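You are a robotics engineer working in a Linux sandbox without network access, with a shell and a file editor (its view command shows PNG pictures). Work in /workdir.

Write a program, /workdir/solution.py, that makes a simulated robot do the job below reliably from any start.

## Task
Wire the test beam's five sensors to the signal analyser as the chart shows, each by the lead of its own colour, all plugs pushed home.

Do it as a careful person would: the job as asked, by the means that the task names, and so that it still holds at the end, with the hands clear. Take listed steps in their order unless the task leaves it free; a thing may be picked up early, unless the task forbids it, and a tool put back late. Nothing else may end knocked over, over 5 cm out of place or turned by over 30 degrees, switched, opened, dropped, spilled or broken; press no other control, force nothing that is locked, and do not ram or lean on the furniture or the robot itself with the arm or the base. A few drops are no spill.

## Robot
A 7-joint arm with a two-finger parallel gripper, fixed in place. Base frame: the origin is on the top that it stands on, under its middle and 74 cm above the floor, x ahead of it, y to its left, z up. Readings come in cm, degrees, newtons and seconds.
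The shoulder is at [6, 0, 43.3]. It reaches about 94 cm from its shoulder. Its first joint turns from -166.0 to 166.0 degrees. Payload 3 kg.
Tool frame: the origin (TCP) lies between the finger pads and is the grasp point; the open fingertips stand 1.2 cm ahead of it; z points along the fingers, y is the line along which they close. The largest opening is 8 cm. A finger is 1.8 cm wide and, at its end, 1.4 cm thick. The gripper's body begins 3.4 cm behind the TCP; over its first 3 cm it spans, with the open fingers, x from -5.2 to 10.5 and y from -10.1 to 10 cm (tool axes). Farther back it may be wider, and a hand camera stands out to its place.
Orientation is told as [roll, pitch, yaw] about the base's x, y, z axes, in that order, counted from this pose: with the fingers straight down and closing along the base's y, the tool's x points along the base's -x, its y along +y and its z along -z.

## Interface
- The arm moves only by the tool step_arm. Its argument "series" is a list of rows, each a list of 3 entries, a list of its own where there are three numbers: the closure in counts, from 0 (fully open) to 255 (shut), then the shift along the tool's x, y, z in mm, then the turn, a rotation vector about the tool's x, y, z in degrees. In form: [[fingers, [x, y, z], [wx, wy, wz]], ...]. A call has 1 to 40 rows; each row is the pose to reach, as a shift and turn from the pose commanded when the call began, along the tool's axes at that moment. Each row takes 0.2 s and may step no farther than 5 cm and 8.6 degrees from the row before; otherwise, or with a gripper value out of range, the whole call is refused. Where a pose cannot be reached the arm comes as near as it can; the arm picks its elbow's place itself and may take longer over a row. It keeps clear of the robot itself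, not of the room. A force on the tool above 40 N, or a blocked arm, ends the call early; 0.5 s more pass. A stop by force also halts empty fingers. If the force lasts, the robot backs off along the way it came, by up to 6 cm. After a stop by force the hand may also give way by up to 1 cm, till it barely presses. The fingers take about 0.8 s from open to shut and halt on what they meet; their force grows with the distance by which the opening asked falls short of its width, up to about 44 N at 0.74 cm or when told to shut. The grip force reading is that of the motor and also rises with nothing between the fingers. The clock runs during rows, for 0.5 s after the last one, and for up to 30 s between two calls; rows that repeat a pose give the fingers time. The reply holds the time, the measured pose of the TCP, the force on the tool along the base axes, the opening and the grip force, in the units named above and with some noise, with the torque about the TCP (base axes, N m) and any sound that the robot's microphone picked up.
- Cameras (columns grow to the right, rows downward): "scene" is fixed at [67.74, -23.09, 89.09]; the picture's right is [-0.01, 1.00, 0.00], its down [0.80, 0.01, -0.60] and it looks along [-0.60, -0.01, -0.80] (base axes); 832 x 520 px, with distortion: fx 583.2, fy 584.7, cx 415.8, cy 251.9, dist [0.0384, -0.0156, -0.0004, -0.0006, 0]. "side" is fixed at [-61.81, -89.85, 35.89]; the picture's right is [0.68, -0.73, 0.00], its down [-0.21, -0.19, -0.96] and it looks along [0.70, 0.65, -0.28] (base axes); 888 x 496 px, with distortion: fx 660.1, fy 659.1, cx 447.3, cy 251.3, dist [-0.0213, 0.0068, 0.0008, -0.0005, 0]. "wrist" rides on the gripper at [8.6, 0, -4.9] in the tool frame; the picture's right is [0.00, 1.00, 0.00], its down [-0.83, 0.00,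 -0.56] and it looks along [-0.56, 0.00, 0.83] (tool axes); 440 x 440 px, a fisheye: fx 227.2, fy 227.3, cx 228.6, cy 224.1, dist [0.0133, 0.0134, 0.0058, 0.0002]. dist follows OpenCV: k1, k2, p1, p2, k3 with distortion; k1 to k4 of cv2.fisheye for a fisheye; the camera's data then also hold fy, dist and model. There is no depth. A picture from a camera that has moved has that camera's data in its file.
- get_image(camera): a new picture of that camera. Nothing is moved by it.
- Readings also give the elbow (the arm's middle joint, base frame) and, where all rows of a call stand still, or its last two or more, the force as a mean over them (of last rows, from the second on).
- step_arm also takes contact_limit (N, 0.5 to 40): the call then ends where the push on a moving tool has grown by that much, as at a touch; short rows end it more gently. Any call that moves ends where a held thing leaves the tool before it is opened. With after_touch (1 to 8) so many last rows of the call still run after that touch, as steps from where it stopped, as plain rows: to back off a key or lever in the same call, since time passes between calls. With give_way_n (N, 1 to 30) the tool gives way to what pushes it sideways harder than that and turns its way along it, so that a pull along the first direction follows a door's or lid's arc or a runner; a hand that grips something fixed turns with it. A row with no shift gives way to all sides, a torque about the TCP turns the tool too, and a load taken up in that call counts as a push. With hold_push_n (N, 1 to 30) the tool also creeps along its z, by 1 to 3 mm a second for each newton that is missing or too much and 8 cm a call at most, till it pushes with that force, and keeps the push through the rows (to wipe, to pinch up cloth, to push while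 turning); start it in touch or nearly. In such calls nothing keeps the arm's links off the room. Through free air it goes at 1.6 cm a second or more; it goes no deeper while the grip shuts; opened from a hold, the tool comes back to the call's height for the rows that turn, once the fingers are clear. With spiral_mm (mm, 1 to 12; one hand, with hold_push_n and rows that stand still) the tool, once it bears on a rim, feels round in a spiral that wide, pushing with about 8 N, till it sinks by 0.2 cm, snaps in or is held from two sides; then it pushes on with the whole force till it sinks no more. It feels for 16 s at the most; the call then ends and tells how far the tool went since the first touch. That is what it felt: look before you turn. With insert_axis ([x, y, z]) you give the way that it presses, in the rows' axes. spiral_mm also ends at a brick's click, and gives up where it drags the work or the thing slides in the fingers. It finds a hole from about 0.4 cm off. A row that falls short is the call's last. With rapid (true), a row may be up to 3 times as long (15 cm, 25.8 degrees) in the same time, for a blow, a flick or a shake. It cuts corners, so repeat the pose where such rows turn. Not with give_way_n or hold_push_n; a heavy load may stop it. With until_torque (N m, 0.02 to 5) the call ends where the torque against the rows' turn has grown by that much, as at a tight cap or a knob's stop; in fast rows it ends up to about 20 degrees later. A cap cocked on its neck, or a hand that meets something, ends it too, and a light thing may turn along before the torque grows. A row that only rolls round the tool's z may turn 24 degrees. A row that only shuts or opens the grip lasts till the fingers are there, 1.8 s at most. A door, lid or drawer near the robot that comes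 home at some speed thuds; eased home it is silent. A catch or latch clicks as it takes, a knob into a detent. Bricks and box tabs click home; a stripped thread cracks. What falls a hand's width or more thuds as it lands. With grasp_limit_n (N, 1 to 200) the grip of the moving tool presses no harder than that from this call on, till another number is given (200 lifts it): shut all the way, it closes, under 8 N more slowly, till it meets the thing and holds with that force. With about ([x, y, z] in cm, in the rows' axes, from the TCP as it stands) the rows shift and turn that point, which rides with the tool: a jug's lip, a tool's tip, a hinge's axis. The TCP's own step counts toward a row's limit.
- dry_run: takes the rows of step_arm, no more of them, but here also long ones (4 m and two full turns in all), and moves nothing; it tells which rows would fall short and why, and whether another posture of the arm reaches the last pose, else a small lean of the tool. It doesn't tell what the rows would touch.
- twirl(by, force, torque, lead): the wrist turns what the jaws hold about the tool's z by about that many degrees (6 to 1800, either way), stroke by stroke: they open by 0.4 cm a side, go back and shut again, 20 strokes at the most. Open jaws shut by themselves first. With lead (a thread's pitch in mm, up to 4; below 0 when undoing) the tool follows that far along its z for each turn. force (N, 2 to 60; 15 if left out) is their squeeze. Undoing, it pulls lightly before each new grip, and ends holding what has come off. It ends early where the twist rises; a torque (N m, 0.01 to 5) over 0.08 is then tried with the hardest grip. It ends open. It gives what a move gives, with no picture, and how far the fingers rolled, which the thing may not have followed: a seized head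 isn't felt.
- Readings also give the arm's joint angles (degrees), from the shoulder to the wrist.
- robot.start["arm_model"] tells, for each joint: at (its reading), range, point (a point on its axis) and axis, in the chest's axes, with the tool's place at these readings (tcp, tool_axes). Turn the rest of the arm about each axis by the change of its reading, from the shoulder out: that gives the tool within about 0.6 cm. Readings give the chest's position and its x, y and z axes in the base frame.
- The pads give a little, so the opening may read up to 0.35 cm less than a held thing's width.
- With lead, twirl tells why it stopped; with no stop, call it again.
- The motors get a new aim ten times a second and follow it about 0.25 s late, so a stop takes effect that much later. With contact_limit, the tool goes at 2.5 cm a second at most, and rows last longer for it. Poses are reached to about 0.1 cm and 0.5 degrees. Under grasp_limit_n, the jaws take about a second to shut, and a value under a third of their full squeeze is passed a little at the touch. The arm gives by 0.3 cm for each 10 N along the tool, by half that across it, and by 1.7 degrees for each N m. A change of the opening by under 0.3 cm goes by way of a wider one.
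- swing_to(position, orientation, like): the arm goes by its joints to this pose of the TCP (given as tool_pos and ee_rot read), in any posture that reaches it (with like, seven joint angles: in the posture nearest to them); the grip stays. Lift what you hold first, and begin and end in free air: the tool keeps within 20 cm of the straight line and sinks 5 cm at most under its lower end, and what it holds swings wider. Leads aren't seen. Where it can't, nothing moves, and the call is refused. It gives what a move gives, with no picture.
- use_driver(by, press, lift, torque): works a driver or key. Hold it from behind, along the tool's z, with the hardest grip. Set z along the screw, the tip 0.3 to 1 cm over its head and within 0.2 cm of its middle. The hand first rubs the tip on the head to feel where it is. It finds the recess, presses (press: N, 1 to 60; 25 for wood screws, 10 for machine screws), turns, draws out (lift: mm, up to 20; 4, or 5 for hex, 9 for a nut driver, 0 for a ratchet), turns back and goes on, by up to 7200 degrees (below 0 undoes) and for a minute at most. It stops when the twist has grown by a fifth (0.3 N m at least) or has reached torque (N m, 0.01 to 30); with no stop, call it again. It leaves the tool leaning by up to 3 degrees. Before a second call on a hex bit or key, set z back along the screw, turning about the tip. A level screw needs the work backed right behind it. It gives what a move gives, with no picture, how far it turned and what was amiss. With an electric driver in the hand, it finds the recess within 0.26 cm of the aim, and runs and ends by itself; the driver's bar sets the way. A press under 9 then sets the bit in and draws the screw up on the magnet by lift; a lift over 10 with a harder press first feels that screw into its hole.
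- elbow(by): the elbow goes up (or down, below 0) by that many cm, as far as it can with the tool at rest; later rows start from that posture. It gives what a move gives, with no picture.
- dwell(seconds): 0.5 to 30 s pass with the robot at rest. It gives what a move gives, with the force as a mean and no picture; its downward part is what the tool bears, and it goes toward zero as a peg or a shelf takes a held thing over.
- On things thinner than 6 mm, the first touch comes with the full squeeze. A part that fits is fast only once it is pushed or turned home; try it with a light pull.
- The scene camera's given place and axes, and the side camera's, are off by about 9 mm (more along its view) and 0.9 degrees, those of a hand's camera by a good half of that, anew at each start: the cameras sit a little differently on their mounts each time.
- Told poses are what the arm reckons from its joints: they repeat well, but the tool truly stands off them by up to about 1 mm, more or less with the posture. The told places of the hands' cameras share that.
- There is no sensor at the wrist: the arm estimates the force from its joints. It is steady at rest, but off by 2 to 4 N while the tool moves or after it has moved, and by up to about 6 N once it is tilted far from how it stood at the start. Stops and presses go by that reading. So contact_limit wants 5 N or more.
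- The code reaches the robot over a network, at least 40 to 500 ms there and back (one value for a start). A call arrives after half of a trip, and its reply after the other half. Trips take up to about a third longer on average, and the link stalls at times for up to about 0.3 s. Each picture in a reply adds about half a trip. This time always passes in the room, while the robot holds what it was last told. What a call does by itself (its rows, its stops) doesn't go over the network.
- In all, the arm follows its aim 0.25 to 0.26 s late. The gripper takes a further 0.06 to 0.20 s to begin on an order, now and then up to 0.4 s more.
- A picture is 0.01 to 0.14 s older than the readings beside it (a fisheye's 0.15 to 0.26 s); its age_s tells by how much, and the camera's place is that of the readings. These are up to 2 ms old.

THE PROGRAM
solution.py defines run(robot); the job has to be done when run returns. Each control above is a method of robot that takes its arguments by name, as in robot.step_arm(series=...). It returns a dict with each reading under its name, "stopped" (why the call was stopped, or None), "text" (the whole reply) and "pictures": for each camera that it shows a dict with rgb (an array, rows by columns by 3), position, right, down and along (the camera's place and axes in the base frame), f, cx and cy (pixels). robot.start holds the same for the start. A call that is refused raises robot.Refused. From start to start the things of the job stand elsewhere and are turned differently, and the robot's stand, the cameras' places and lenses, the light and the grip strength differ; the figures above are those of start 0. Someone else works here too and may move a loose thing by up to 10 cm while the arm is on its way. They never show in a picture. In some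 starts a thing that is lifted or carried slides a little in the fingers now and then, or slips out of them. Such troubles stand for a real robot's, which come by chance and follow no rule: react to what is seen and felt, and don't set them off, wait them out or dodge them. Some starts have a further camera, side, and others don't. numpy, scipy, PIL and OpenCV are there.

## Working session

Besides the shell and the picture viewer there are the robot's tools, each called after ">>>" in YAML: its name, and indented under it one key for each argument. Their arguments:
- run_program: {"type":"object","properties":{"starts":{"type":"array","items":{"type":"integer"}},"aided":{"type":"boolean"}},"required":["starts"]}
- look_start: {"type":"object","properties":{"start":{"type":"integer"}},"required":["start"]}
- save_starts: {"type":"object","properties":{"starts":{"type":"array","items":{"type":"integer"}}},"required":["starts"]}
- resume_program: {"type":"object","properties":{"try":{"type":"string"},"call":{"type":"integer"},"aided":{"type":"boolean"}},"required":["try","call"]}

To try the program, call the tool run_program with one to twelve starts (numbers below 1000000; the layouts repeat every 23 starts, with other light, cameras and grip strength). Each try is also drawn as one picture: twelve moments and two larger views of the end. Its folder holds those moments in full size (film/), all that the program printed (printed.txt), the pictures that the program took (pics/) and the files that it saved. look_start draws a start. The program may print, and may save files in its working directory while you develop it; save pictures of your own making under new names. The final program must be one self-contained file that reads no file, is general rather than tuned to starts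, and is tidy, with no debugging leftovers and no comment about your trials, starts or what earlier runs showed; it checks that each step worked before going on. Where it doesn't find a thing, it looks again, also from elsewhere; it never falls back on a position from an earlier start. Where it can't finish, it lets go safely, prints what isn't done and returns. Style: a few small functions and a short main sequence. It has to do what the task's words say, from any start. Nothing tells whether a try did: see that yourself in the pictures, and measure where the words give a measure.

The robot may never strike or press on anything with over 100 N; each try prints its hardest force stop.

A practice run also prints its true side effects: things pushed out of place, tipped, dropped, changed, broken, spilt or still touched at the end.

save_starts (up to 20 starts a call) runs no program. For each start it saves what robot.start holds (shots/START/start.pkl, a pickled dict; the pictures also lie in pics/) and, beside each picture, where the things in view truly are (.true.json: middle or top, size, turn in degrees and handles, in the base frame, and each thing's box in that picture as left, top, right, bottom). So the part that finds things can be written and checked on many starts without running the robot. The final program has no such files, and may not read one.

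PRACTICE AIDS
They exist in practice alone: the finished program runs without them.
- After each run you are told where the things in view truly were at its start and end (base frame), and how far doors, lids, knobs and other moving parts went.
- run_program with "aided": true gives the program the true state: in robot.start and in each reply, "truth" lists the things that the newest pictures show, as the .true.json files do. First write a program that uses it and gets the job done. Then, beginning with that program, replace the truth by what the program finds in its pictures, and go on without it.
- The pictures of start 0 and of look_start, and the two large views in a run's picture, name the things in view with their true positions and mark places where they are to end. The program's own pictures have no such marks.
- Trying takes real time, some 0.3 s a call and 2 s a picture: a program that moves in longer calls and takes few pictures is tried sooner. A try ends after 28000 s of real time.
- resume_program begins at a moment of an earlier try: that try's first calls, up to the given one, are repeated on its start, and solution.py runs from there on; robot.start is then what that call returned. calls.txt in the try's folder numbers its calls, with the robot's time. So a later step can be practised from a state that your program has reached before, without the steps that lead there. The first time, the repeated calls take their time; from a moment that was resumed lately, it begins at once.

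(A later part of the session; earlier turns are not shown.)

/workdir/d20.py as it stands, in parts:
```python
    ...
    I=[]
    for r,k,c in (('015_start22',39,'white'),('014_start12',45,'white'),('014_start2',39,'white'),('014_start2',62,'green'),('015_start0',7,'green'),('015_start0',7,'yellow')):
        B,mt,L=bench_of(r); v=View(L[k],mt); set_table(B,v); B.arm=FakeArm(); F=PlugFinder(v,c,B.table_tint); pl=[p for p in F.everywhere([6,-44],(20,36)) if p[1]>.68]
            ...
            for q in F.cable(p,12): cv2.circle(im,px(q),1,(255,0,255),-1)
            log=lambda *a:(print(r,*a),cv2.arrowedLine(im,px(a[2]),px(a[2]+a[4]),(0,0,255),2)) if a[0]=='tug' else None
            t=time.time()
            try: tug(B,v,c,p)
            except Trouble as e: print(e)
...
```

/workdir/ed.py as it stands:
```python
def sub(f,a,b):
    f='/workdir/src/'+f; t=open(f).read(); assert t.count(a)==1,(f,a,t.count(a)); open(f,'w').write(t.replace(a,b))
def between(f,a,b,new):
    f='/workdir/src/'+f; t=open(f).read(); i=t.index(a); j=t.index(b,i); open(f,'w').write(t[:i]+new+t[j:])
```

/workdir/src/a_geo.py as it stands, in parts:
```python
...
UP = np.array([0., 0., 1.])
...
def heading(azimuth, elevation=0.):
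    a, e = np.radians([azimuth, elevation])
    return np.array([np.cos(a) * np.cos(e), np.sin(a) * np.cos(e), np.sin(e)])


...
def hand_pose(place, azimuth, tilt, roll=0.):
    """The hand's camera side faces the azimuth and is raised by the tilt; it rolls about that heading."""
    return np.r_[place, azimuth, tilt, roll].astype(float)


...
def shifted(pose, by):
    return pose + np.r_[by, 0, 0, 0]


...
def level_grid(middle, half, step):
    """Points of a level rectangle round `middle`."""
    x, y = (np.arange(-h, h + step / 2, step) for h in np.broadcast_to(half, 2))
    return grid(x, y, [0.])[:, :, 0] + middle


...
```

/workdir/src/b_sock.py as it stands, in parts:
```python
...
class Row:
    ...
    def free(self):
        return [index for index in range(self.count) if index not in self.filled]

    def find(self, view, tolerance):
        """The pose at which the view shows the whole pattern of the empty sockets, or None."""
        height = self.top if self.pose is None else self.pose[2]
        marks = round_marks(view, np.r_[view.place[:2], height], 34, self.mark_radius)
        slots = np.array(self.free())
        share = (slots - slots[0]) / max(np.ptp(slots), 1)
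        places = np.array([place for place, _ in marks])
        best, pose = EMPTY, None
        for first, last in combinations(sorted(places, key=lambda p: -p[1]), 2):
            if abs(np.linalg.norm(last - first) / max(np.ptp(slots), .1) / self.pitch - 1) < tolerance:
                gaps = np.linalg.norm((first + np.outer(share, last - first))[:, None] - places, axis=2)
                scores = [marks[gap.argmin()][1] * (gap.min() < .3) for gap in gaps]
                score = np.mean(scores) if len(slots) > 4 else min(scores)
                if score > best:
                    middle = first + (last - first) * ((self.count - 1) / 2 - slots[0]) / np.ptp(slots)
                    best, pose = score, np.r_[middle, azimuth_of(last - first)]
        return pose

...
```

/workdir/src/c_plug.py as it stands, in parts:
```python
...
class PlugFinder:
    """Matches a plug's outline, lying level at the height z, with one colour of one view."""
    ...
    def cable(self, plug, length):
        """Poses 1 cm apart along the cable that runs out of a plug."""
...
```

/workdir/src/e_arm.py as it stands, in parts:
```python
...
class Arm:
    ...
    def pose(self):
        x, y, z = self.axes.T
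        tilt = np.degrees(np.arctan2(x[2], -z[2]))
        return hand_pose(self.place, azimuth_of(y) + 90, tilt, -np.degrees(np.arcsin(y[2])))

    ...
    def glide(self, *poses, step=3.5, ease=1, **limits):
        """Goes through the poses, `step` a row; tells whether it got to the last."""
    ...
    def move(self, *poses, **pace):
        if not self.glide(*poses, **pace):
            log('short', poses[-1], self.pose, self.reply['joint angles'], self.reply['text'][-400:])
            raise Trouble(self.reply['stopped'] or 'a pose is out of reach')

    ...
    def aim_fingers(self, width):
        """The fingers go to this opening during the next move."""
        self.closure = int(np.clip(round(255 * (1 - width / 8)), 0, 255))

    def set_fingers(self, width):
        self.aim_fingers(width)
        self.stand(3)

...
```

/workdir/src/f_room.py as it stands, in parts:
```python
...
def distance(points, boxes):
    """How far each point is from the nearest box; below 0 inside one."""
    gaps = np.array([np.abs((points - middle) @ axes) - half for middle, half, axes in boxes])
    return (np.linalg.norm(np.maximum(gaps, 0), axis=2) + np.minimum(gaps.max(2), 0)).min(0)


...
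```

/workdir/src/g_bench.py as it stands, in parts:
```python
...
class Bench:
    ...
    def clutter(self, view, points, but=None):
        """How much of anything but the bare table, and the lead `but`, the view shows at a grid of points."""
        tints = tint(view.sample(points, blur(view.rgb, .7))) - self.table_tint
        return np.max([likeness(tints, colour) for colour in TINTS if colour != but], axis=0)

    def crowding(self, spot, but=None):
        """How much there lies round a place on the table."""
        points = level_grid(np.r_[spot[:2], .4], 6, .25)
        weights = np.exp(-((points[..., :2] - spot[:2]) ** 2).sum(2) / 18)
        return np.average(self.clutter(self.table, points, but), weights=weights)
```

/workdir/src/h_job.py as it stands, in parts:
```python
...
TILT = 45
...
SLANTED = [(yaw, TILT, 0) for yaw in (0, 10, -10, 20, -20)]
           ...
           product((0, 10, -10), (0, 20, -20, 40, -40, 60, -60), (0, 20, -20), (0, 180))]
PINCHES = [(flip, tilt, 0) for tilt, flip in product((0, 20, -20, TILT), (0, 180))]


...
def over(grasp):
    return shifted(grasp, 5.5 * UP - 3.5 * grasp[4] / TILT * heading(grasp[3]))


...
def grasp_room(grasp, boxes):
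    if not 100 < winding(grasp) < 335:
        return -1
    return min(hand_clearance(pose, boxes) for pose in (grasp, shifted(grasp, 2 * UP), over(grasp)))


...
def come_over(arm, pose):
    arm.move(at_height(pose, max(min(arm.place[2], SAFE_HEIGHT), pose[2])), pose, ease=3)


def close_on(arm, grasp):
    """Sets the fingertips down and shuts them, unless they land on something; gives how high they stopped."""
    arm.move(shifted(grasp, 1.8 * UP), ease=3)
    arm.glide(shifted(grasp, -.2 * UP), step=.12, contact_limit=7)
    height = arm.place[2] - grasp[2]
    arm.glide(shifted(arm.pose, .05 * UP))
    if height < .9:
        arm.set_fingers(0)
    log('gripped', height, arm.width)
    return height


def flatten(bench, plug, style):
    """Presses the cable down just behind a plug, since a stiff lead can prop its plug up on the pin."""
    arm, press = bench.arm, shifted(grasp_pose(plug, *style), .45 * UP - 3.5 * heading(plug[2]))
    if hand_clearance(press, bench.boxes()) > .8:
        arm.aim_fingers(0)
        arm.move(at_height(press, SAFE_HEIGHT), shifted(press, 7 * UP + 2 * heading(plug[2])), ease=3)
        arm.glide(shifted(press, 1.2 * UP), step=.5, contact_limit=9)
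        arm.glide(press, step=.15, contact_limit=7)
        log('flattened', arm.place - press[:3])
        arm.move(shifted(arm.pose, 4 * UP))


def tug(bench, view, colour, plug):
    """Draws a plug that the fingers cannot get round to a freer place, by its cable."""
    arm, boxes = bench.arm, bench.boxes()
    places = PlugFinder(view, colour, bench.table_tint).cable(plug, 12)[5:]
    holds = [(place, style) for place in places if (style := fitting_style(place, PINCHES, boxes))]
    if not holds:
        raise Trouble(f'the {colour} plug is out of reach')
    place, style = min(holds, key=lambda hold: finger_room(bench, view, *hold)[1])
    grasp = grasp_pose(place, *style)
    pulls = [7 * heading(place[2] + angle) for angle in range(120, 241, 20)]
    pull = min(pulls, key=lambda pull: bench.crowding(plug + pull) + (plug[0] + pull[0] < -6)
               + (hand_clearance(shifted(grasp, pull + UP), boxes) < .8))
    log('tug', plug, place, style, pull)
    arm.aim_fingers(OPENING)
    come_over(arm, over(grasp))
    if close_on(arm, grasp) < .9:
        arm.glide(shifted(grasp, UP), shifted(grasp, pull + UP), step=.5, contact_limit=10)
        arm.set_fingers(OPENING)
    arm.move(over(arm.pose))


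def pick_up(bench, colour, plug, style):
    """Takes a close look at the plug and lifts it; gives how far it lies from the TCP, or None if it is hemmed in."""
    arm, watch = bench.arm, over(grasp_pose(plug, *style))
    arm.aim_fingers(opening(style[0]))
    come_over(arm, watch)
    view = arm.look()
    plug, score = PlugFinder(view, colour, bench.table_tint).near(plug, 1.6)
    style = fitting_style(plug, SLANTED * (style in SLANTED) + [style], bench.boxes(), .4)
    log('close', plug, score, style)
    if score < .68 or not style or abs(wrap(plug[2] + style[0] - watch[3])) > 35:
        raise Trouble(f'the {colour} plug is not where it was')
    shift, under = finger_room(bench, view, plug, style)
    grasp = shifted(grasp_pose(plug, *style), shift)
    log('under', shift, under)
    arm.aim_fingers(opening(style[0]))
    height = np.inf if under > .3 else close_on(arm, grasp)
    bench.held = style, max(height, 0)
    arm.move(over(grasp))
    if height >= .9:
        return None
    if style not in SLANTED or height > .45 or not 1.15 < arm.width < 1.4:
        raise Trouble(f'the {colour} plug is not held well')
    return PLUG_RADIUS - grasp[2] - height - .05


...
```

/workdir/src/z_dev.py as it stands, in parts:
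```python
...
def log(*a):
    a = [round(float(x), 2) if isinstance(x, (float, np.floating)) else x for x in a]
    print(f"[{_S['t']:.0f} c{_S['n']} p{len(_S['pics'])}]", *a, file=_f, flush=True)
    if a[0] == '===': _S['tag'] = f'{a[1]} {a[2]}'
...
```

View /workdir/v/a.png

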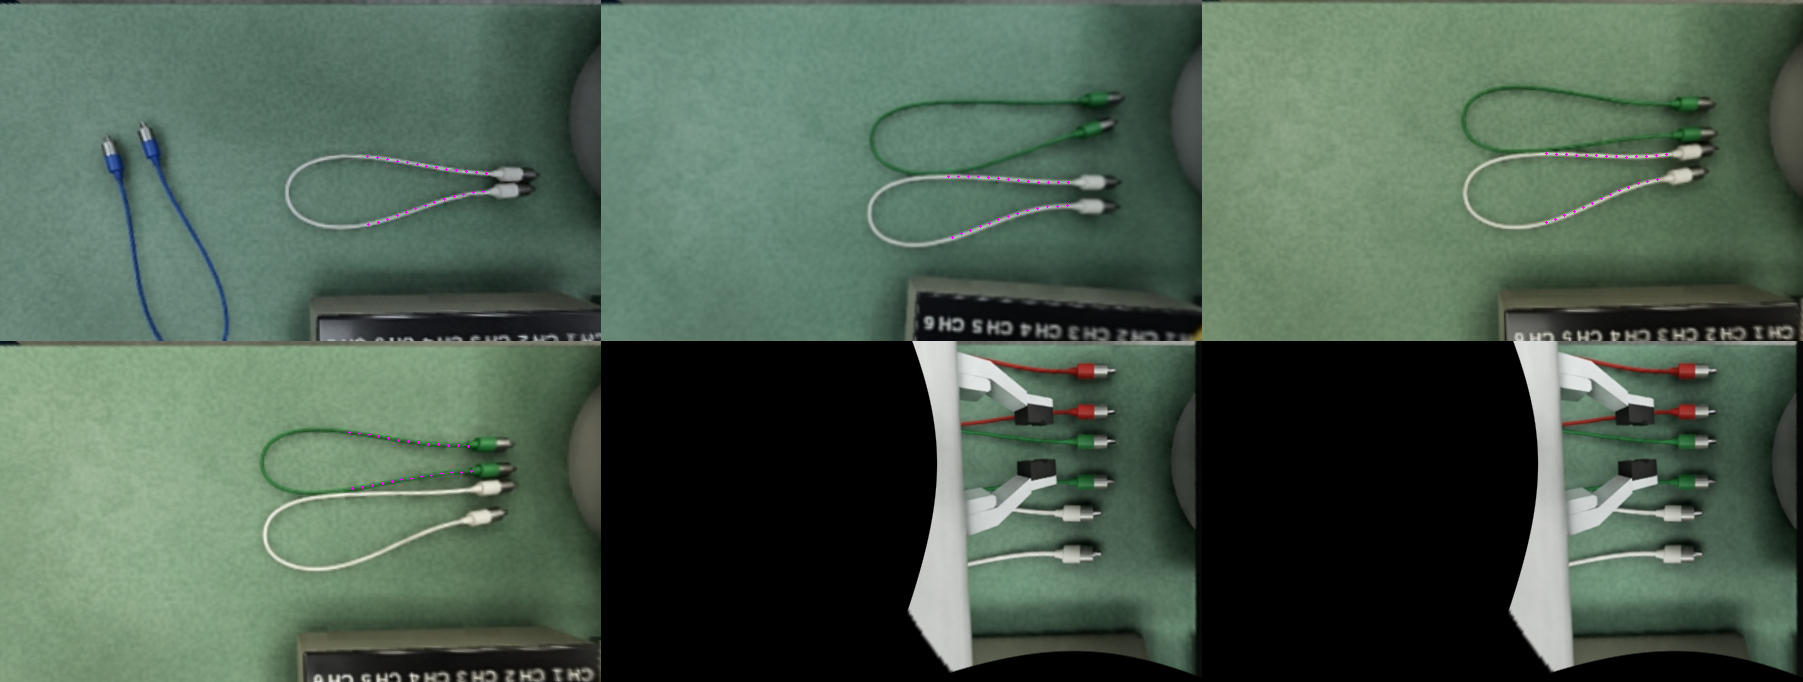

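```bash
cd /workdir && python - <<'E'
from ed import *
sub('h_job.py','''PINCHES = [(flip, tilt, 0) for tilt, flip in product((0, 20, -20, TILT), (0, 180))]
''','')
between('h_job.py','def close_on','def flatten','''def set_down(arm, pose):
    """Lowers the fingertips till they touch; gives how far above the pose they stopped."""
    arm.move(shifted(pose, 1.8 * UP), ease=3)
    arm.glide(shifted(pose, -.2 * UP), step=.12, contact_limit=7)
    height = arm.place[2] - pose[2]
    arm.glide(shifted(arm.pose, .05 * UP))
    log('down', height)
    return height


''')
between('h_job.py','def tug','def pick_up','''def rake(bench, view, colour, plug):
    """Pushes the cable of a plug that the fingers cannot get round aside, so that the plug comes to lie freer."""
    arm, boxes, strokes = bench.arm, bench.boxes(), []
    places = PlugFinder(view, colour, bench.table_tint).cable(plug, 16)[3:]
    for (far, place), side in product(enumerate(places), (90, -90)):
        way = heading(place[2] + side)
        tips, goal = np.r_[place[:2], .3] - 2.1 * way, plug + 5 * way
        cost = (5 * bench.clutter(view, level_grid(tips, 1.2, .2)).mean() + 2 * bench.crowding(goal) + far / 60
                + (goal[0] < -8) + (distance(np.array([[*goal[:2], 1]]), boxes)[0] < 7))
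        for facing in (0, 180, 90, -90):
            start = hand_pose(tips + .94 * UP, place[2] + side + facing, 0)
            if min(grasp_room(start, boxes), grasp_room(shifted(start, 7 * way), boxes)) > .8:
                strokes.append((cost, start, 7 * way))
    if strokes:
        cost, start, stroke = min(strokes, key=lambda stroke: stroke[0])
        log('rake', plug, start, stroke, cost)
        arm.aim_fingers(0)
        come_over(arm, over(start))
        set_down(arm, start)
        arm.glide(shifted(arm.pose, stroke), step=.5, contact_limit=12)
        arm.move(over(arm.pose))


''')
between('h_job.py','    height = np.inf if under','    if style not in SLANTED or height','''    if under > .3 or (height := set_down(arm, grasp)) > .9:
        arm.move(over(grasp))
        return None
    arm.set_fingers(0)
    log('gripped', height, arm.width)
    bench.held = style, max(height, 0)
    arm.move(over(grasp))
''')
sub('h_job.py','        tug(bench','        rake(bench')
sub('b_sock.py','''        height = self.top if''','''        slots = np.array(self.free())
        if len(slots) < 2:
            return None
        height = self.top if''')
sub('b_sock.py','''        slots = np.array(self.free())
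        share = (slots - slots[0]) / max(np.ptp(slots), 1)''','''        share = (slots - slots[0]) / np.ptp(slots)''')
sub('b_sock.py','max(np.ptp(slots), .1)','np.ptp(slots)')
E
sed -i "s/a\[0\]=='tug'/a[0]=='rake'/; s/try: tug/try: rake/; s/px(a\[2\]+a\[4\])/px(a[2][:3]+a[3])/; s/('015_start0',7,'green'),('015_start0',7,'yellow')/('015_start0',6,'green'),('015_start0',6,'yellow')/; s/px(a\[2\]),px/px(a[2]),px/" d20.py; python d20.py | grep -v ^down
```

```text
rake [  5.35 -17.05  89.25] [  5.83 -34.91   1.24 188.25   0.     0.  ] [-6.93 -1.    0.  ] 0.29756336520061183
rake [  7.05 -17.35  93.  ] [ 10.84 -25.66   1.24 201.     0.     0.  ] [-6.54 -2.51  0.  ] 0.2965975719641419
rake [  6.2  -19.    90.75] [  7.94 -28.47   1.24 174.75   0.     0.  ] [-6.97  0.64  0.  ] 0.5077103453047582
rake [  5.5  -20.17 101.25] [  9.05 -25.53   1.24 200.25   0.     0.  ] [-6.57 -2.42  0.  ] 0.6239130988690413
rake [  3.17 -19.25  96.75] [  1.36 -34.65   1.24 183.75   0.     0.  ] [6.99 0.46 0.  ] 0.4037036146875381
rake [ -1.58 -18.87  92.25] [ -0.03 -28.49   1.24 170.25   0.     0.  ] [-6.9   1.19  0.  ] 0.20310299620034106
rake [  0.82 -18.57  95.25] [  4.98 -33.42   1.24 188.25   0.     0.  ] [-6.93 -1.    0.  ] 0.39716163572410873
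rake [  1.82 -18.45  93.  ] [  0.17 -25.95   1.24 186.     0.     0.  ] [6.96 0.73 0.  ] 0.36438294630194684
rake [ -2.08 -18.47  92.25] [ -0.29 -27.     1.24 173.25   0.     0.  ] [-6.95  0.82  0.  ] 0.6411282545788225
rake [ -3.8  -58.97 183.75] [ 13.99 -59.34   1.24  81.75   0.     0.  ] [1.   6.93 0.  ] 0.7503586660031228
rake [ -3.8  -62.92 183.75] [ 14.1  -62.36   1.24 456.75   0.     0.  ] [ 0.82 -6.95  0.  ] 0.4256254964696442
runs/013_start0 [19, 1] 16
runs/013_start12 [5, 3] 11
runs/013_start19 [3, 3] 13
runs/013_start2 80 green 6 1 [2, 3] [-2.56 14.86  0.   90.  ]
runs/013_start2 [4, 5] 21
runs/015_start0 [3, 0] 4
runs/015_start12 [3, 0] 4
runs/015_start2 [1, 0] 5
runs/015_start22 [1, 1] 11
```

View /workdir/v/a.png

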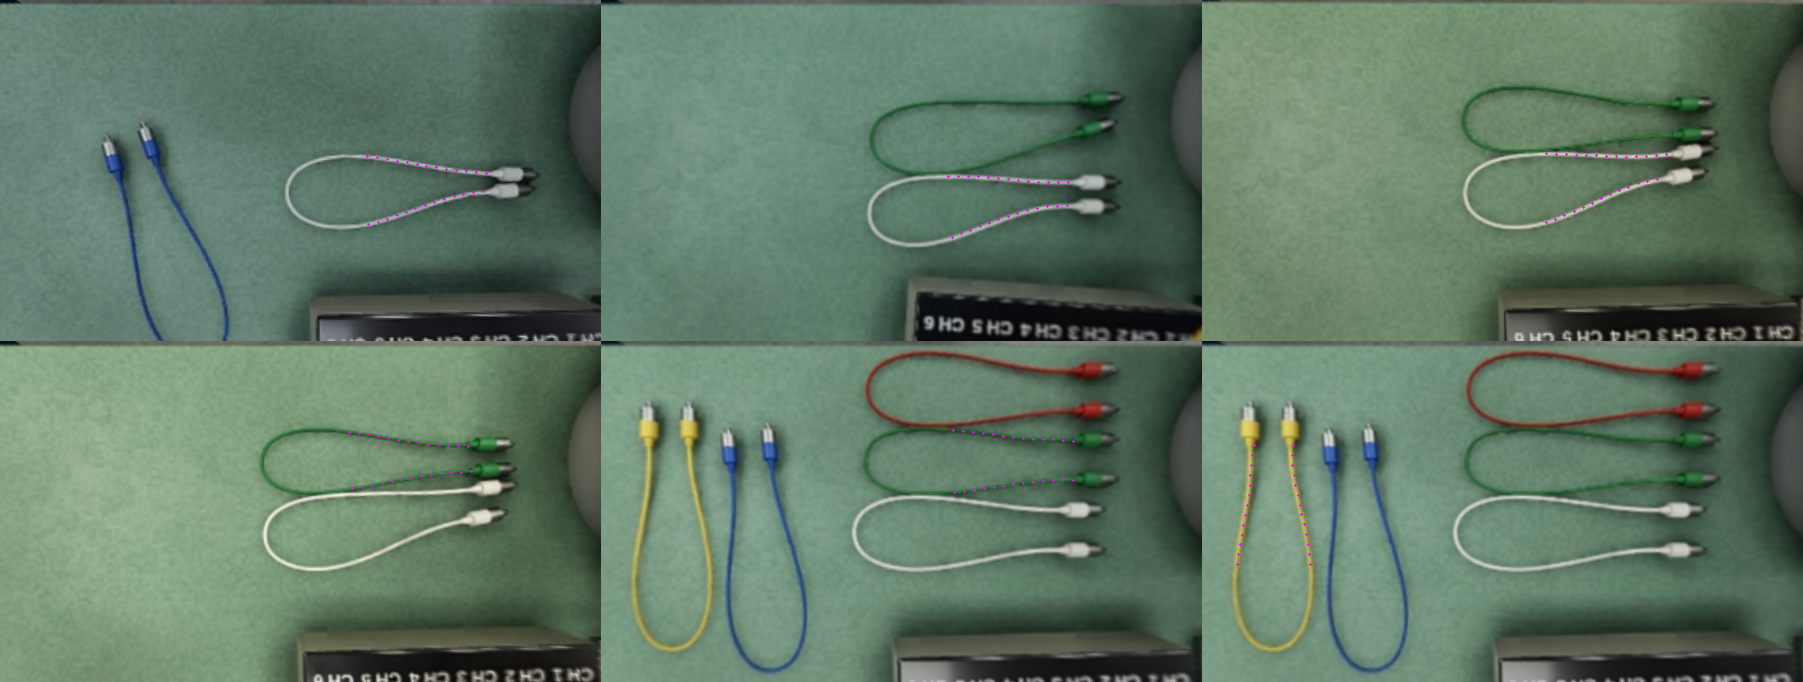

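```bash
cd /workdir && sh mk.sh && wc -l src/*.py solution.py && ls exp runs | tail -40 && cat exp.sh exp/e2.py mk.sh
```

```text
1148 solution.py
   132 src/a_geo.py
   105 src/b_sock.py
    89 src/c_plug.py
    85 src/d_chart.py
    99 src/e_arm.py
    50 src/f_room.py
   124 src/g_bench.py
   425 src/h_job.py
    39 src/z_dev.py
  1148 solution.py
  2296 total
runs:
003_start0
004_start0
005_start0
006_start0
007_start0
008_start1
008_start17
008_start18
008_start3
008_start7
008_start8
009_start0
009_start12
009_start2
009_start5
010_start0
010_start12
010_start19
010_start2
011_start0
011_start12
011_start19
011_start2
012_start0
012_start12
012_start19
012_start2
013_start0
013_start12
013_start19
013_start2
014_start0
014_start12
014_start2
014_start22
015_start0
015_start12
015_start2
015_start22
# usage: sh exp.sh file start:variant ...
f=$1; shift
python3 - "$@" > exp/_v.py <<'P'
import sys,pickle
print('\nVARIANT =',{tuple(pickle.load(open(f'shots/{a.split(":")[0]}/start.pkl','rb'))['tool_pos']):int(a.split(':')[1]) for a in sys.argv[1:]})
P
cat src/[a-y]_*.py exp/_v.py $f src/z_dev.py > solution.py; python -c "import ast;ast.parse(open('solution.py').read())"; cat exp/_v.py
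_r0 = run
def run(robot):
    global SENSOR_TURN
    SENSOR_TURN = [35, 0][VARIANT[tuple(robot.start['tool_pos'])]]
    _r0(robot)
cat src/[a-z]_*.py > solution.py && python -c "import ast;ast.parse(open('solution.py').read())" && wc -l solution.py
```

```bash
cd /workdir && cat src/a_geo.py src/b_sock.py src/c_plug.py src/d_chart.py
```

```text
"""Wires the test beam's five sensors to the signal analyser as the chart shows.

Lengths are in cm and in the base frame unless a comment says otherwise; angles are in degrees.
"""
import re
from itertools import combinations, product

import cv2
import numpy as np
from scipy.ndimage import maximum_filter
from scipy.optimize import least_squares, linear_sum_assignment
from scipy.spatial.transform import Rotation

UP = np.array([0., 0., 1.])
FINGERS_DOWN = np.diag([-1., 1., -1.])


class Trouble(Exception):
    """A step did not work."""


# ---------------------------------------------------------------- geometry

def unit(v):
    v = np.asarray(v, float)
    return v / np.linalg.norm(v, axis=-1, keepdims=True)


def turn(vector):
    """The rotation matrix of a rotation vector."""
    return cv2.Rodrigues(np.radians(np.asarray(vector, float)))[0]


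def turn_between(a, b):
    """The rotation vector, in the axes a, that leads to the axes b."""
    return Rotation.from_matrix(a.T @ b).as_rotvec(degrees=True)


def heading(azimuth, elevation=0.):
    a, e = np.radians([azimuth, elevation])
    return np.array([np.cos(a) * np.cos(e), np.sin(a) * np.cos(e), np.sin(e)])


def azimuth_of(v):
    return np.degrees(np.arctan2(v[1], v[0]))


def wrap(angle, middle=0.):
    return (angle - middle + 180) % 360 - 180 + middle


def hand_pose(place, azimuth, tilt, roll=0.):
    """The hand's camera side faces the azimuth and is raised by the tilt; it rolls about that heading."""
    return np.r_[place, azimuth, tilt, roll].astype(float)


def hand_axes(pose):
    azimuth, tilt, roll = pose[3:]
    x, z = heading(azimuth, tilt), heading(azimuth, tilt - 90)
    return turn(heading(azimuth) * roll) @ np.column_stack([x, np.cross(z, x), z])


def shifted(pose, by):
    return pose + np.r_[by, 0, 0, 0]


def grid(*ranges):
    return np.stack(np.meshgrid(*ranges, indexing='ij'), -1)


# ---------------------------------------------------------------- pictures

class View:
    """A picture of the hand camera; `mount` is the shared correction of that camera's seat."""

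    def __init__(self, picture, mount):
        self.rgb = np.asarray(picture['rgb'], np.float32)
        self.mount = mount
        self.focal = np.array([picture['f'], picture['fy']])
        self.middle = np.array([picture['cx'], picture['cy']])
        self.lens = np.r_[picture['dist'][3::-1], 1.]
        self.told_place = np.array(picture['position'], float)
        self.told_axes = np.column_stack([picture['right'], picture['down'], picture['along']])

    @property
    def place(self):
        return self.told_place + self.told_axes @ self.mount[:3]

    def pixels(self, points):
        local = (points - self.place) @ self.told_axes @ turn(self.mount[3:])
        radius = np.hypot(local[..., 0], local[..., 1]) + 1e-9
        angle = np.arctan2(radius, local[..., 2])
        scale = angle * np.polyval(self.lens, angle ** 2) / radius
        return local[..., :2] * scale[..., None] * self.focal + self.middle

    def sample(self, points, image=None):
        """The picture's values (or those of an image derived from it) at a grid of points."""
        where = self.pixels(points).astype(np.float32)
        return cv2.remap(self.rgb if image is None else image, where, None, cv2.INTER_LINEAR)


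def level_grid(middle, half, step):
    """Points of a level rectangle round `middle`."""
    x, y = (np.arange(-h, h + step / 2, step) for h in np.broadcast_to(half, 2))
    return grid(x, y, [0.])[:, :, 0] + middle


def blur(image, sigma):
    return cv2.GaussianBlur(image, (0, 0), sigma)


def correlate(image, kernel):
    return cv2.filter2D(image, -1, kernel.astype(np.float32), borderType=cv2.BORDER_REPLICATE)


def peaks(score, spacing, least):
    found = np.argwhere((score == maximum_filter(score, spacing)) & (score > least))
    return [tuple(index) for index in found]


def climb(score, start, span, rounds):
    """A narrowing grid search for the best pose; `score` rates an array of poses."""
    best, offsets = np.asarray(start, float), grid(*[np.linspace(-1, 1, 5)] * len(start)).reshape(-1, len(start))
    for level in range(rounds):
        poses = best + offsets * span * .5 ** level
        scores = score(poses)
        best = poses[scores.argmax()]
    return best, scores.max()


def ramp(value, zero, one):
    return np.clip((value - zero) / (one - zero), 0, 1)


# ---------------------------------------------------------------- sockets

# A socket looks rounder than this only while it is empty
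EMPTY = .78


def round_marks(view, middle, half, radius):
    """Centres and roundness of the rings and discs on a level surface round `middle`."""
    step = radius / 10
    points = level_grid(middle, np.add(half, radius), step)
    gx, gy = np.gradient(blur(view.sample(points), .7), axis=(0, 1))
    xx, xy, yy = ((a * b).sum(2) for a, b in ((gx, gx), (gx, gy), (gy, gy)))
    damping = 1 / np.sqrt(xx + yy + 9)
    xx, xy, yy = xx * damping, xy * damping, yy * damping
    u, v = np.mgrid[-10:11, -10:11]
    disc, twice = (np.hypot(u, v) <= 10) * 1., 2 * np.arctan2(v, u)
    radial = correlate(xx - yy, disc * np.cos(twice)) + correlate(2 * xy, disc * np.sin(twice))
    lopsided = np.hypot(correlate(xx - yy, disc), correlate(2 * xy, disc))
    score = (radial - .5 * lopsided) / correlate(xx + yy + .5, disc)
    marks = []
    for i, j in peaks(score[10:-10, 10:-10], 15, .65):
        window = np.s_[i:i + 21, j:j + 21]
        tensor = np.stack([xx[window], xy[window], xy[window], yy[window]], -1).reshape(-1, 2, 2)
        shift = meeting_point(tensor, np.column_stack([u.ravel(), v.ravel()]))
        marks.append((points[i + 10, j + 10] + step * np.r_[shift, 0], score[i + 10, j + 10]))
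    return marks


def meeting_point(tensor, pixels):
    """Where the gradients of a round mark point; those of stray edges are given no weight."""
    strength = np.trace(tensor, axis1=1, axis2=2) + 1e-9
    across = strength[:, None, None] * np.eye(2) - tensor
    centre = np.zeros(2)
    for _ in range(5):
        arm = pixels - centre
        miss = np.einsum('ni,nij,nj->n', arm, across, arm) / strength
        weighted = across * (np.exp(-miss / 6) * (np.linalg.norm(arm, axis=1) < 9.5))[:, None, None]
        centre = np.linalg.solve(weighted.sum(0) + 1e-6 * np.eye(2), np.einsum('nij,nj->i', weighted, pixels))
    return centre


class Row:
    """A row of sockets; they count from the left as seen from the robot."""

    def __init__(self, count, pitch, top, mark_radius):
        self.count, self.pitch, self.top, self.mark_radius = count, pitch, top, mark_radius
        self.pose = None
        self.filled = {}

    def socket(self, index):
        return self.pose[:3] + heading(self.pose[3]) * self.pitch * (index - (self.count - 1) / 2)

    def free(self):
        return [index for index in range(self.count) if index not in self.filled]

    def find(self, view, tolerance):
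        """The pose at which the view shows the whole pattern of the empty sockets, or None."""
        slots = np.array(self.free())
        if len(slots) < 2:
            return None
        height = self.top if self.pose is None else self.pose[2]
        marks = round_marks(view, np.r_[view.place[:2], height], 34, self.mark_radius)
        share = (slots - slots[0]) / np.ptp(slots)
        places = np.array([place for place, _ in marks])
        best, pose = EMPTY, None
        for first, last in combinations(sorted(places, key=lambda p: -p[1]), 2):
            if abs(np.linalg.norm(last - first) / np.ptp(slots) / self.pitch - 1) < tolerance:
                gaps = np.linalg.norm((first + np.outer(share, last - first))[:, None] - places, axis=2)
                scores = [marks[gap.argmin()][1] * (gap.min() < .3) for gap in gaps]
                score = np.mean(scores) if len(slots) > 4 else min(scores)
                if score > best:
                    middle = first + (last - first) * ((self.count - 1) / 2 - slots[0]) / np.ptp(slots)
                    best, pose = score, np.r_[middle, azimuth_of(last - first)]
        return pose

    def follow(self, view):
        """Takes over the row's new pose if the view shows that it was moved, and tells whether it was."""
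        pose = self.find(view, .05)
        moved = (pose is not None and .5 < np.linalg.norm(pose[:2] - self.pose[:2]) < 13
                 and abs(wrap(pose[3] - self.pose[3])) < 45)
        if moved:
            log('MOVED', self.pose, pose)
            self.pose = pose
        return moved

    def spot(self, view, index, within, least=.65):
        """Where the view shows this socket to be empty, or None."""
        marks = round_marks(view, self.socket(index), within, self.mark_radius)
        place, score = max(marks, key=lambda mark: mark[1], default=(None, 0))
        return place if score > least else None


def calibrate(mount, rows, sightings):
    """Fits the camera's seat and the rows' poses to (view, row, index, pixel) sightings."""
    def misses(values):
        mount[:] = values[:6]
        for row, pose in zip(rows, values[6:].reshape(-1, 4)):
            row.pose = pose
        errors = [view.pixels(row.socket(index)) - pixel for view, row, index, pixel in sightings]
        return np.concatenate(errors + [mount / 3, [3 * (row.pose[2] - row.top) for row in rows]])

    fit = least_squares(misses, np.concatenate([mount] + [row.pose for row in rows]), loss='soft_l1', f_scale=.5)
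    return np.median(np.abs(misses(fit.x)))


# ---------------------------------------------------------------- colours and plugs

# log(red / green) and log(blue / green), less those of the table top
TINTS = {'red': (1.2, 0.), 'yellow': (.3, -.6), 'green': (-.5, -.4), 'blue': (-.25, .65), 'white': (.17, .11)}
PLUG_RADIUS = .7
# A plug along its axis, from its middle towards the pin: (from, to, radius)
CABLE, RELIEF, BODY, BARREL, PIN = (-4., -2.3, .2), (-2.3, -1.5, .35), (-1.5, 0., .7), (0., 1.3, .6), (1.3, 2.3, .2)


def tint(rgb):
    logs = np.log(np.asarray(rgb, np.float32) + 6)
    return logs[..., [0, 2]] - logs[..., [1]]


def likeness(tints, colour):
    """How much of this colour, from 0 to 1, is in pixels with these tints."""
    size, full = np.linalg.norm(tints, axis=-1) + 1e-6, np.linalg.norm(TINTS[colour])
    along = tints @ unit(TINTS[colour])
    if colour == 'white':
        return (ramp(along, .02, .15) * ramp(size, .55, .35)).astype(np.float32)
    return (ramp(along, .1 * full, .85 * full) * ramp(along / size, .8, .92)).astype(np.float32)


def cover(s, t, parts):
    """The blurred outline of these parts of a plug, s along its axis and t across."""
    inside = np.max([np.minimum(np.minimum(s - a, b - s), r - abs(t)) for a, b, r in parts], axis=0)
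    length = np.minimum(s - parts[0][0], parts[-1][1] - s)
    width = np.max([np.where((s >= a) & (s <= b), r - abs(t), -1) for a, b, r in parts], axis=0)
    return ramp(np.maximum(inside, np.minimum(length, width)), -.15, .15)


def agreement(samples, pattern):
    """The correlation of each row of samples with the pattern; faint ones count less."""
    samples, pattern = samples - samples.mean(-1, keepdims=True), unit(pattern - pattern.mean())
    return samples @ pattern / np.sqrt((samples ** 2 + .01).sum(-1))


class PlugFinder:
    """Matches a plug's outline, lying level at the height z, with one colour of one view."""

    def __init__(self, view, colour, table_tint, z=PLUG_RADIUS):
        tints = tint(blur(view.rgb, .5)) - table_tint
        self.view, self.colour, self.z = view, colour, z
        own, grey = likeness(tints, colour), likeness(tints, 'white')
        if colour == 'white':
            own = own * ramp(maximum_filter(np.linalg.norm(tints, axis=2), 3), .6, .4)
        self.maps = np.dstack([own, grey])

    def score(self, poses, step=.1):
        """How much there is a plug at each of the poses (x, y, azimuth)."""
        s, t = grid(np.arange(-3.2, 2.7, step), np.arange(-1.2, 1.21, step)).reshape(-1, 2).T
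        a = np.radians(poses[:, 2:])
        x, y = poses[:, :1] + s * np.cos(a) - t * np.sin(a), poses[:, 1:2] + s * np.sin(a) + t * np.cos(a)
        own, grey = np.moveaxis(self.view.sample(np.dstack([x, y, 0 * x + self.z]), self.maps), 2, 0)
        if self.colour == 'white':
            return agreement(own, cover(s, t, [CABLE, RELIEF, BODY, BARREL, PIN]))
        return (.75 * agreement(own, cover(s, t, [CABLE, RELIEF, BODY]))
                + .25 * agreement(grey, cover(s, t, [BARREL, PIN])))

    def near(self, place, reach):
        """The best pose near a place, and its score."""
        steps = np.arange(-reach, reach + .1, .4)
        poses = grid(place[0] + steps, place[1] + steps, np.arange(0, 360, 15)).reshape(-1, 3)
        return climb(self.score, poses[self.score(poses, .3).argmax()], [.4, .4, 12], 4)

    def cable(self, plug, length):
        """Poses 1 cm apart along the cable that runs out of a plug."""
        path = [np.r_[plug[:2] + RELIEF[0] * heading(plug[2])[:2], plug[2]]]
        for _ in range(length):
            azimuths = path[-1][2] + np.arange(-24, 25, 3)
            backwards = -np.array([heading(azimuth) for azimuth in azimuths])
            probes = np.r_[path[-1][:2], .3] + backwards[:, None] * np.arange(.5, 2.1, .25)[:, None]
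            best = np.argmax(self.view.sample(probes, self.maps)[..., 0].mean(1) - abs(azimuths - path[-1][2]) / 500)
            path.append(np.r_[path[-1][:2] + backwards[best, :2], azimuths[best]])
        return path

    def everywhere(self, middle, half):
        """The poses of the plugs in a rectangle with their scores, the likeliest first."""
        points = level_grid(np.r_[middle, self.z], half, .2)
        own = self.view.sample(points, self.maps)[..., 0]
        blobs = blur(own, 2) - blur(own, 7)
        spots = sorted(peaks(blobs, 9, .25), key=lambda index: -blobs[index])[:14]
        found = []
        for pose, score in sorted((self.near(points[index], 1.2) for index in spots), key=lambda fit: -fit[1]):
            if score > .55 and all(np.linalg.norm(pose[:2] - other[:2]) > 1.2 for other, _ in found):
                found.append((pose, score))
        return found


# ---------------------------------------------------------------- the chart

CHART_LEAN = 60
CHART_HALF_WIDTH, CHART_LENGTH = 21., 30.4
CHART_ROWS = 21. - 4.5 * np.arange(5)
# The pen strokes of the digits 1 to 6, as x, y, x, y, ...
DIGITS = ([1, 3, 5, 0, 5, 13, 1, 13, 9, 13],
          [1, 3, 2, 1, 5, 0, 8, 1, 8, 5, 2, 10, 1, 13, 9, 13],
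          [1, 2, 3, 0, 7, 0, 8, 3, 7, 6, 4, 6, 7, 6, 9, 9, 7, 13, 3, 13, 1, 11],
          [7, 13, 7, 0, 6, 0, 0, 10, 9, 10],
          [8, 0, 2, 0, 1, 6, 4, 5, 7, 5, 9, 9, 7, 13, 3, 13, 1, 11],
          [8, 2, 6, 0, 4, 0, 2, 2, 1, 6, 1, 9, 2, 12, 5, 13, 8, 12, 9, 9, 8, 6, 5, 5, 1, 7])


def chart_points(poses, u, v):
    """Points of the sheet, u to the right and v up, for poses (x, y, way one faces to read it) of its foot."""
    x, y, a = (np.atleast_2d(poses)[:, [k]] for k in range(3))
    a, back, z = np.radians(a), v * np.cos(np.radians(CHART_LEAN)), v * np.sin(np.radians(CHART_LEAN))
    return np.dstack([x + back * np.cos(a) + u * np.sin(a), y + back * np.sin(a) - u * np.cos(a), z + 0 * x])


def find_chart(view):
    """The pose of the chart and how well it fits: a pale sheet with coloured lines, on the table."""
    u, v = grid(np.arange(-23, 23.1, 2), np.arange(-2.2, 23, .75)).reshape(-1, 2).T
    row = np.abs(v[:, None] - CHART_ROWS[:4])
    line = (np.abs(v[:, None] + .7 - CHART_ROWS[:4]).min(1) < .5) & (u > -12) & (u < 10)
    square = (row.min(1) < 1.6) & (u > -16) & (u < -12)
    pattern = 1. * ((abs(u) < CHART_HALF_WIDTH + .1) & (v > 0) & ~line & ~square)
    tints = tint(view.rgb)
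    paper = (ramp(np.linalg.norm(tints, axis=2), .25, .12) * ramp(view.rgb.mean(2), 60, 130)).astype(np.float32)

    def fit(sigma):
        image = blur(paper, sigma)
        return lambda poses: agreement(view.sample(chart_points(poses, u, v), image), pattern)

    poses = grid(np.arange(27, 50, 1.), np.arange(-32, 8, 3.), np.arange(-36, 37, 6)).reshape(-1, 3)
    starts = poses[np.argsort(-fit(2.5)(poses))[:8]]
    return max((climb(fit(1), start, [1, 2, 4], 5) for start in starts), key=lambda found: found[1])


def glyph(ink):
    """The biggest blot of an ink image, centred and scaled to a standard height."""
    _, labels, boxes, _ = cv2.connectedComponentsWithStats((ink > .5).astype(np.uint8))
    if len(boxes) < 2:
        return np.zeros(24 * 24)
    left, top, width, height, _ = boxes[1 + boxes[1:, 4].argmax()]
    scale = 20 / height
    move = np.array([[scale, 0, 12 - scale * (left + width / 2)], [0, scale, 2 - scale * top]])
    return blur(cv2.warpAffine(ink.astype(np.float32), move, (24, 24)), 1).ravel()


def digit_scores(ink):
    """How much an ink image is like each of the digits 1 to 6, by its shape and by whether it has a loop."""
    looped = cv2.connectedComponents(np.pad(np.uint8(ink < .5), 1, constant_values=1), connectivity=4)[0] > 2
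    lines = [np.int32(np.reshape(strokes, (-1, 2)) * [4.3, 4] + 12) for strokes in DIGITS]
    drawn = [cv2.polylines(np.zeros((80, 80), np.uint8), [line], False, 1, 10) for line in lines]
    return [agreement(glyph(ink), glyph(image)) - .1 * (looped != (digit in (4, 6)))
            for digit, image in enumerate(drawn, 1)]


def read_row(view, pose, height):
    """The tint of one row's square and line, and how much its digit is like 1 to 6."""
    def patch(u, v):
        v, u = grid(height + v, u).transpose(2, 0, 1)
        return view.sample(chart_points(pose, u.ravel(), v.ravel()).reshape(*u.shape, 3))

    grey = patch(np.arange(16.4, 20.4, .1), np.arange(2.1, -2.1, -.1)).mean(2)
    paper = np.median(tint(patch(np.arange(5, 10.), np.array([1.2, 1.8]))), (0, 1))
    line = np.median(tint(patch(np.arange(-11, 9.), np.array([-.7]))), (0, 1))
    return line - paper, digit_scores(ramp(grey, np.percentile(grey, 80), np.percentile(grey, 3) - 1))


def read_chart(view, pose):
    """{colour: index of its channel}, or None where a row is in doubt."""
    tints, digits = zip(*(read_row(view, pose, height) for height in CHART_ROWS))
    known = np.array(list(TINTS.values())) - TINTS['white']
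    _, colours = linear_sum_assignment(np.linalg.norm(np.array(tints)[:, None] - known, axis=2))
    channels = np.argmax(digits, 1)
    second, first = np.sort(digits, 1)[:, -2:].T
    log('chart', pose, channels + 1, first, second)
    if len(set(channels)) < len(channels) or min(first) < .8 or min(first - second) < .05:
        return None
    return {list(TINTS)[colour]: int(channel) for colour, channel in zip(colours, channels)}
```

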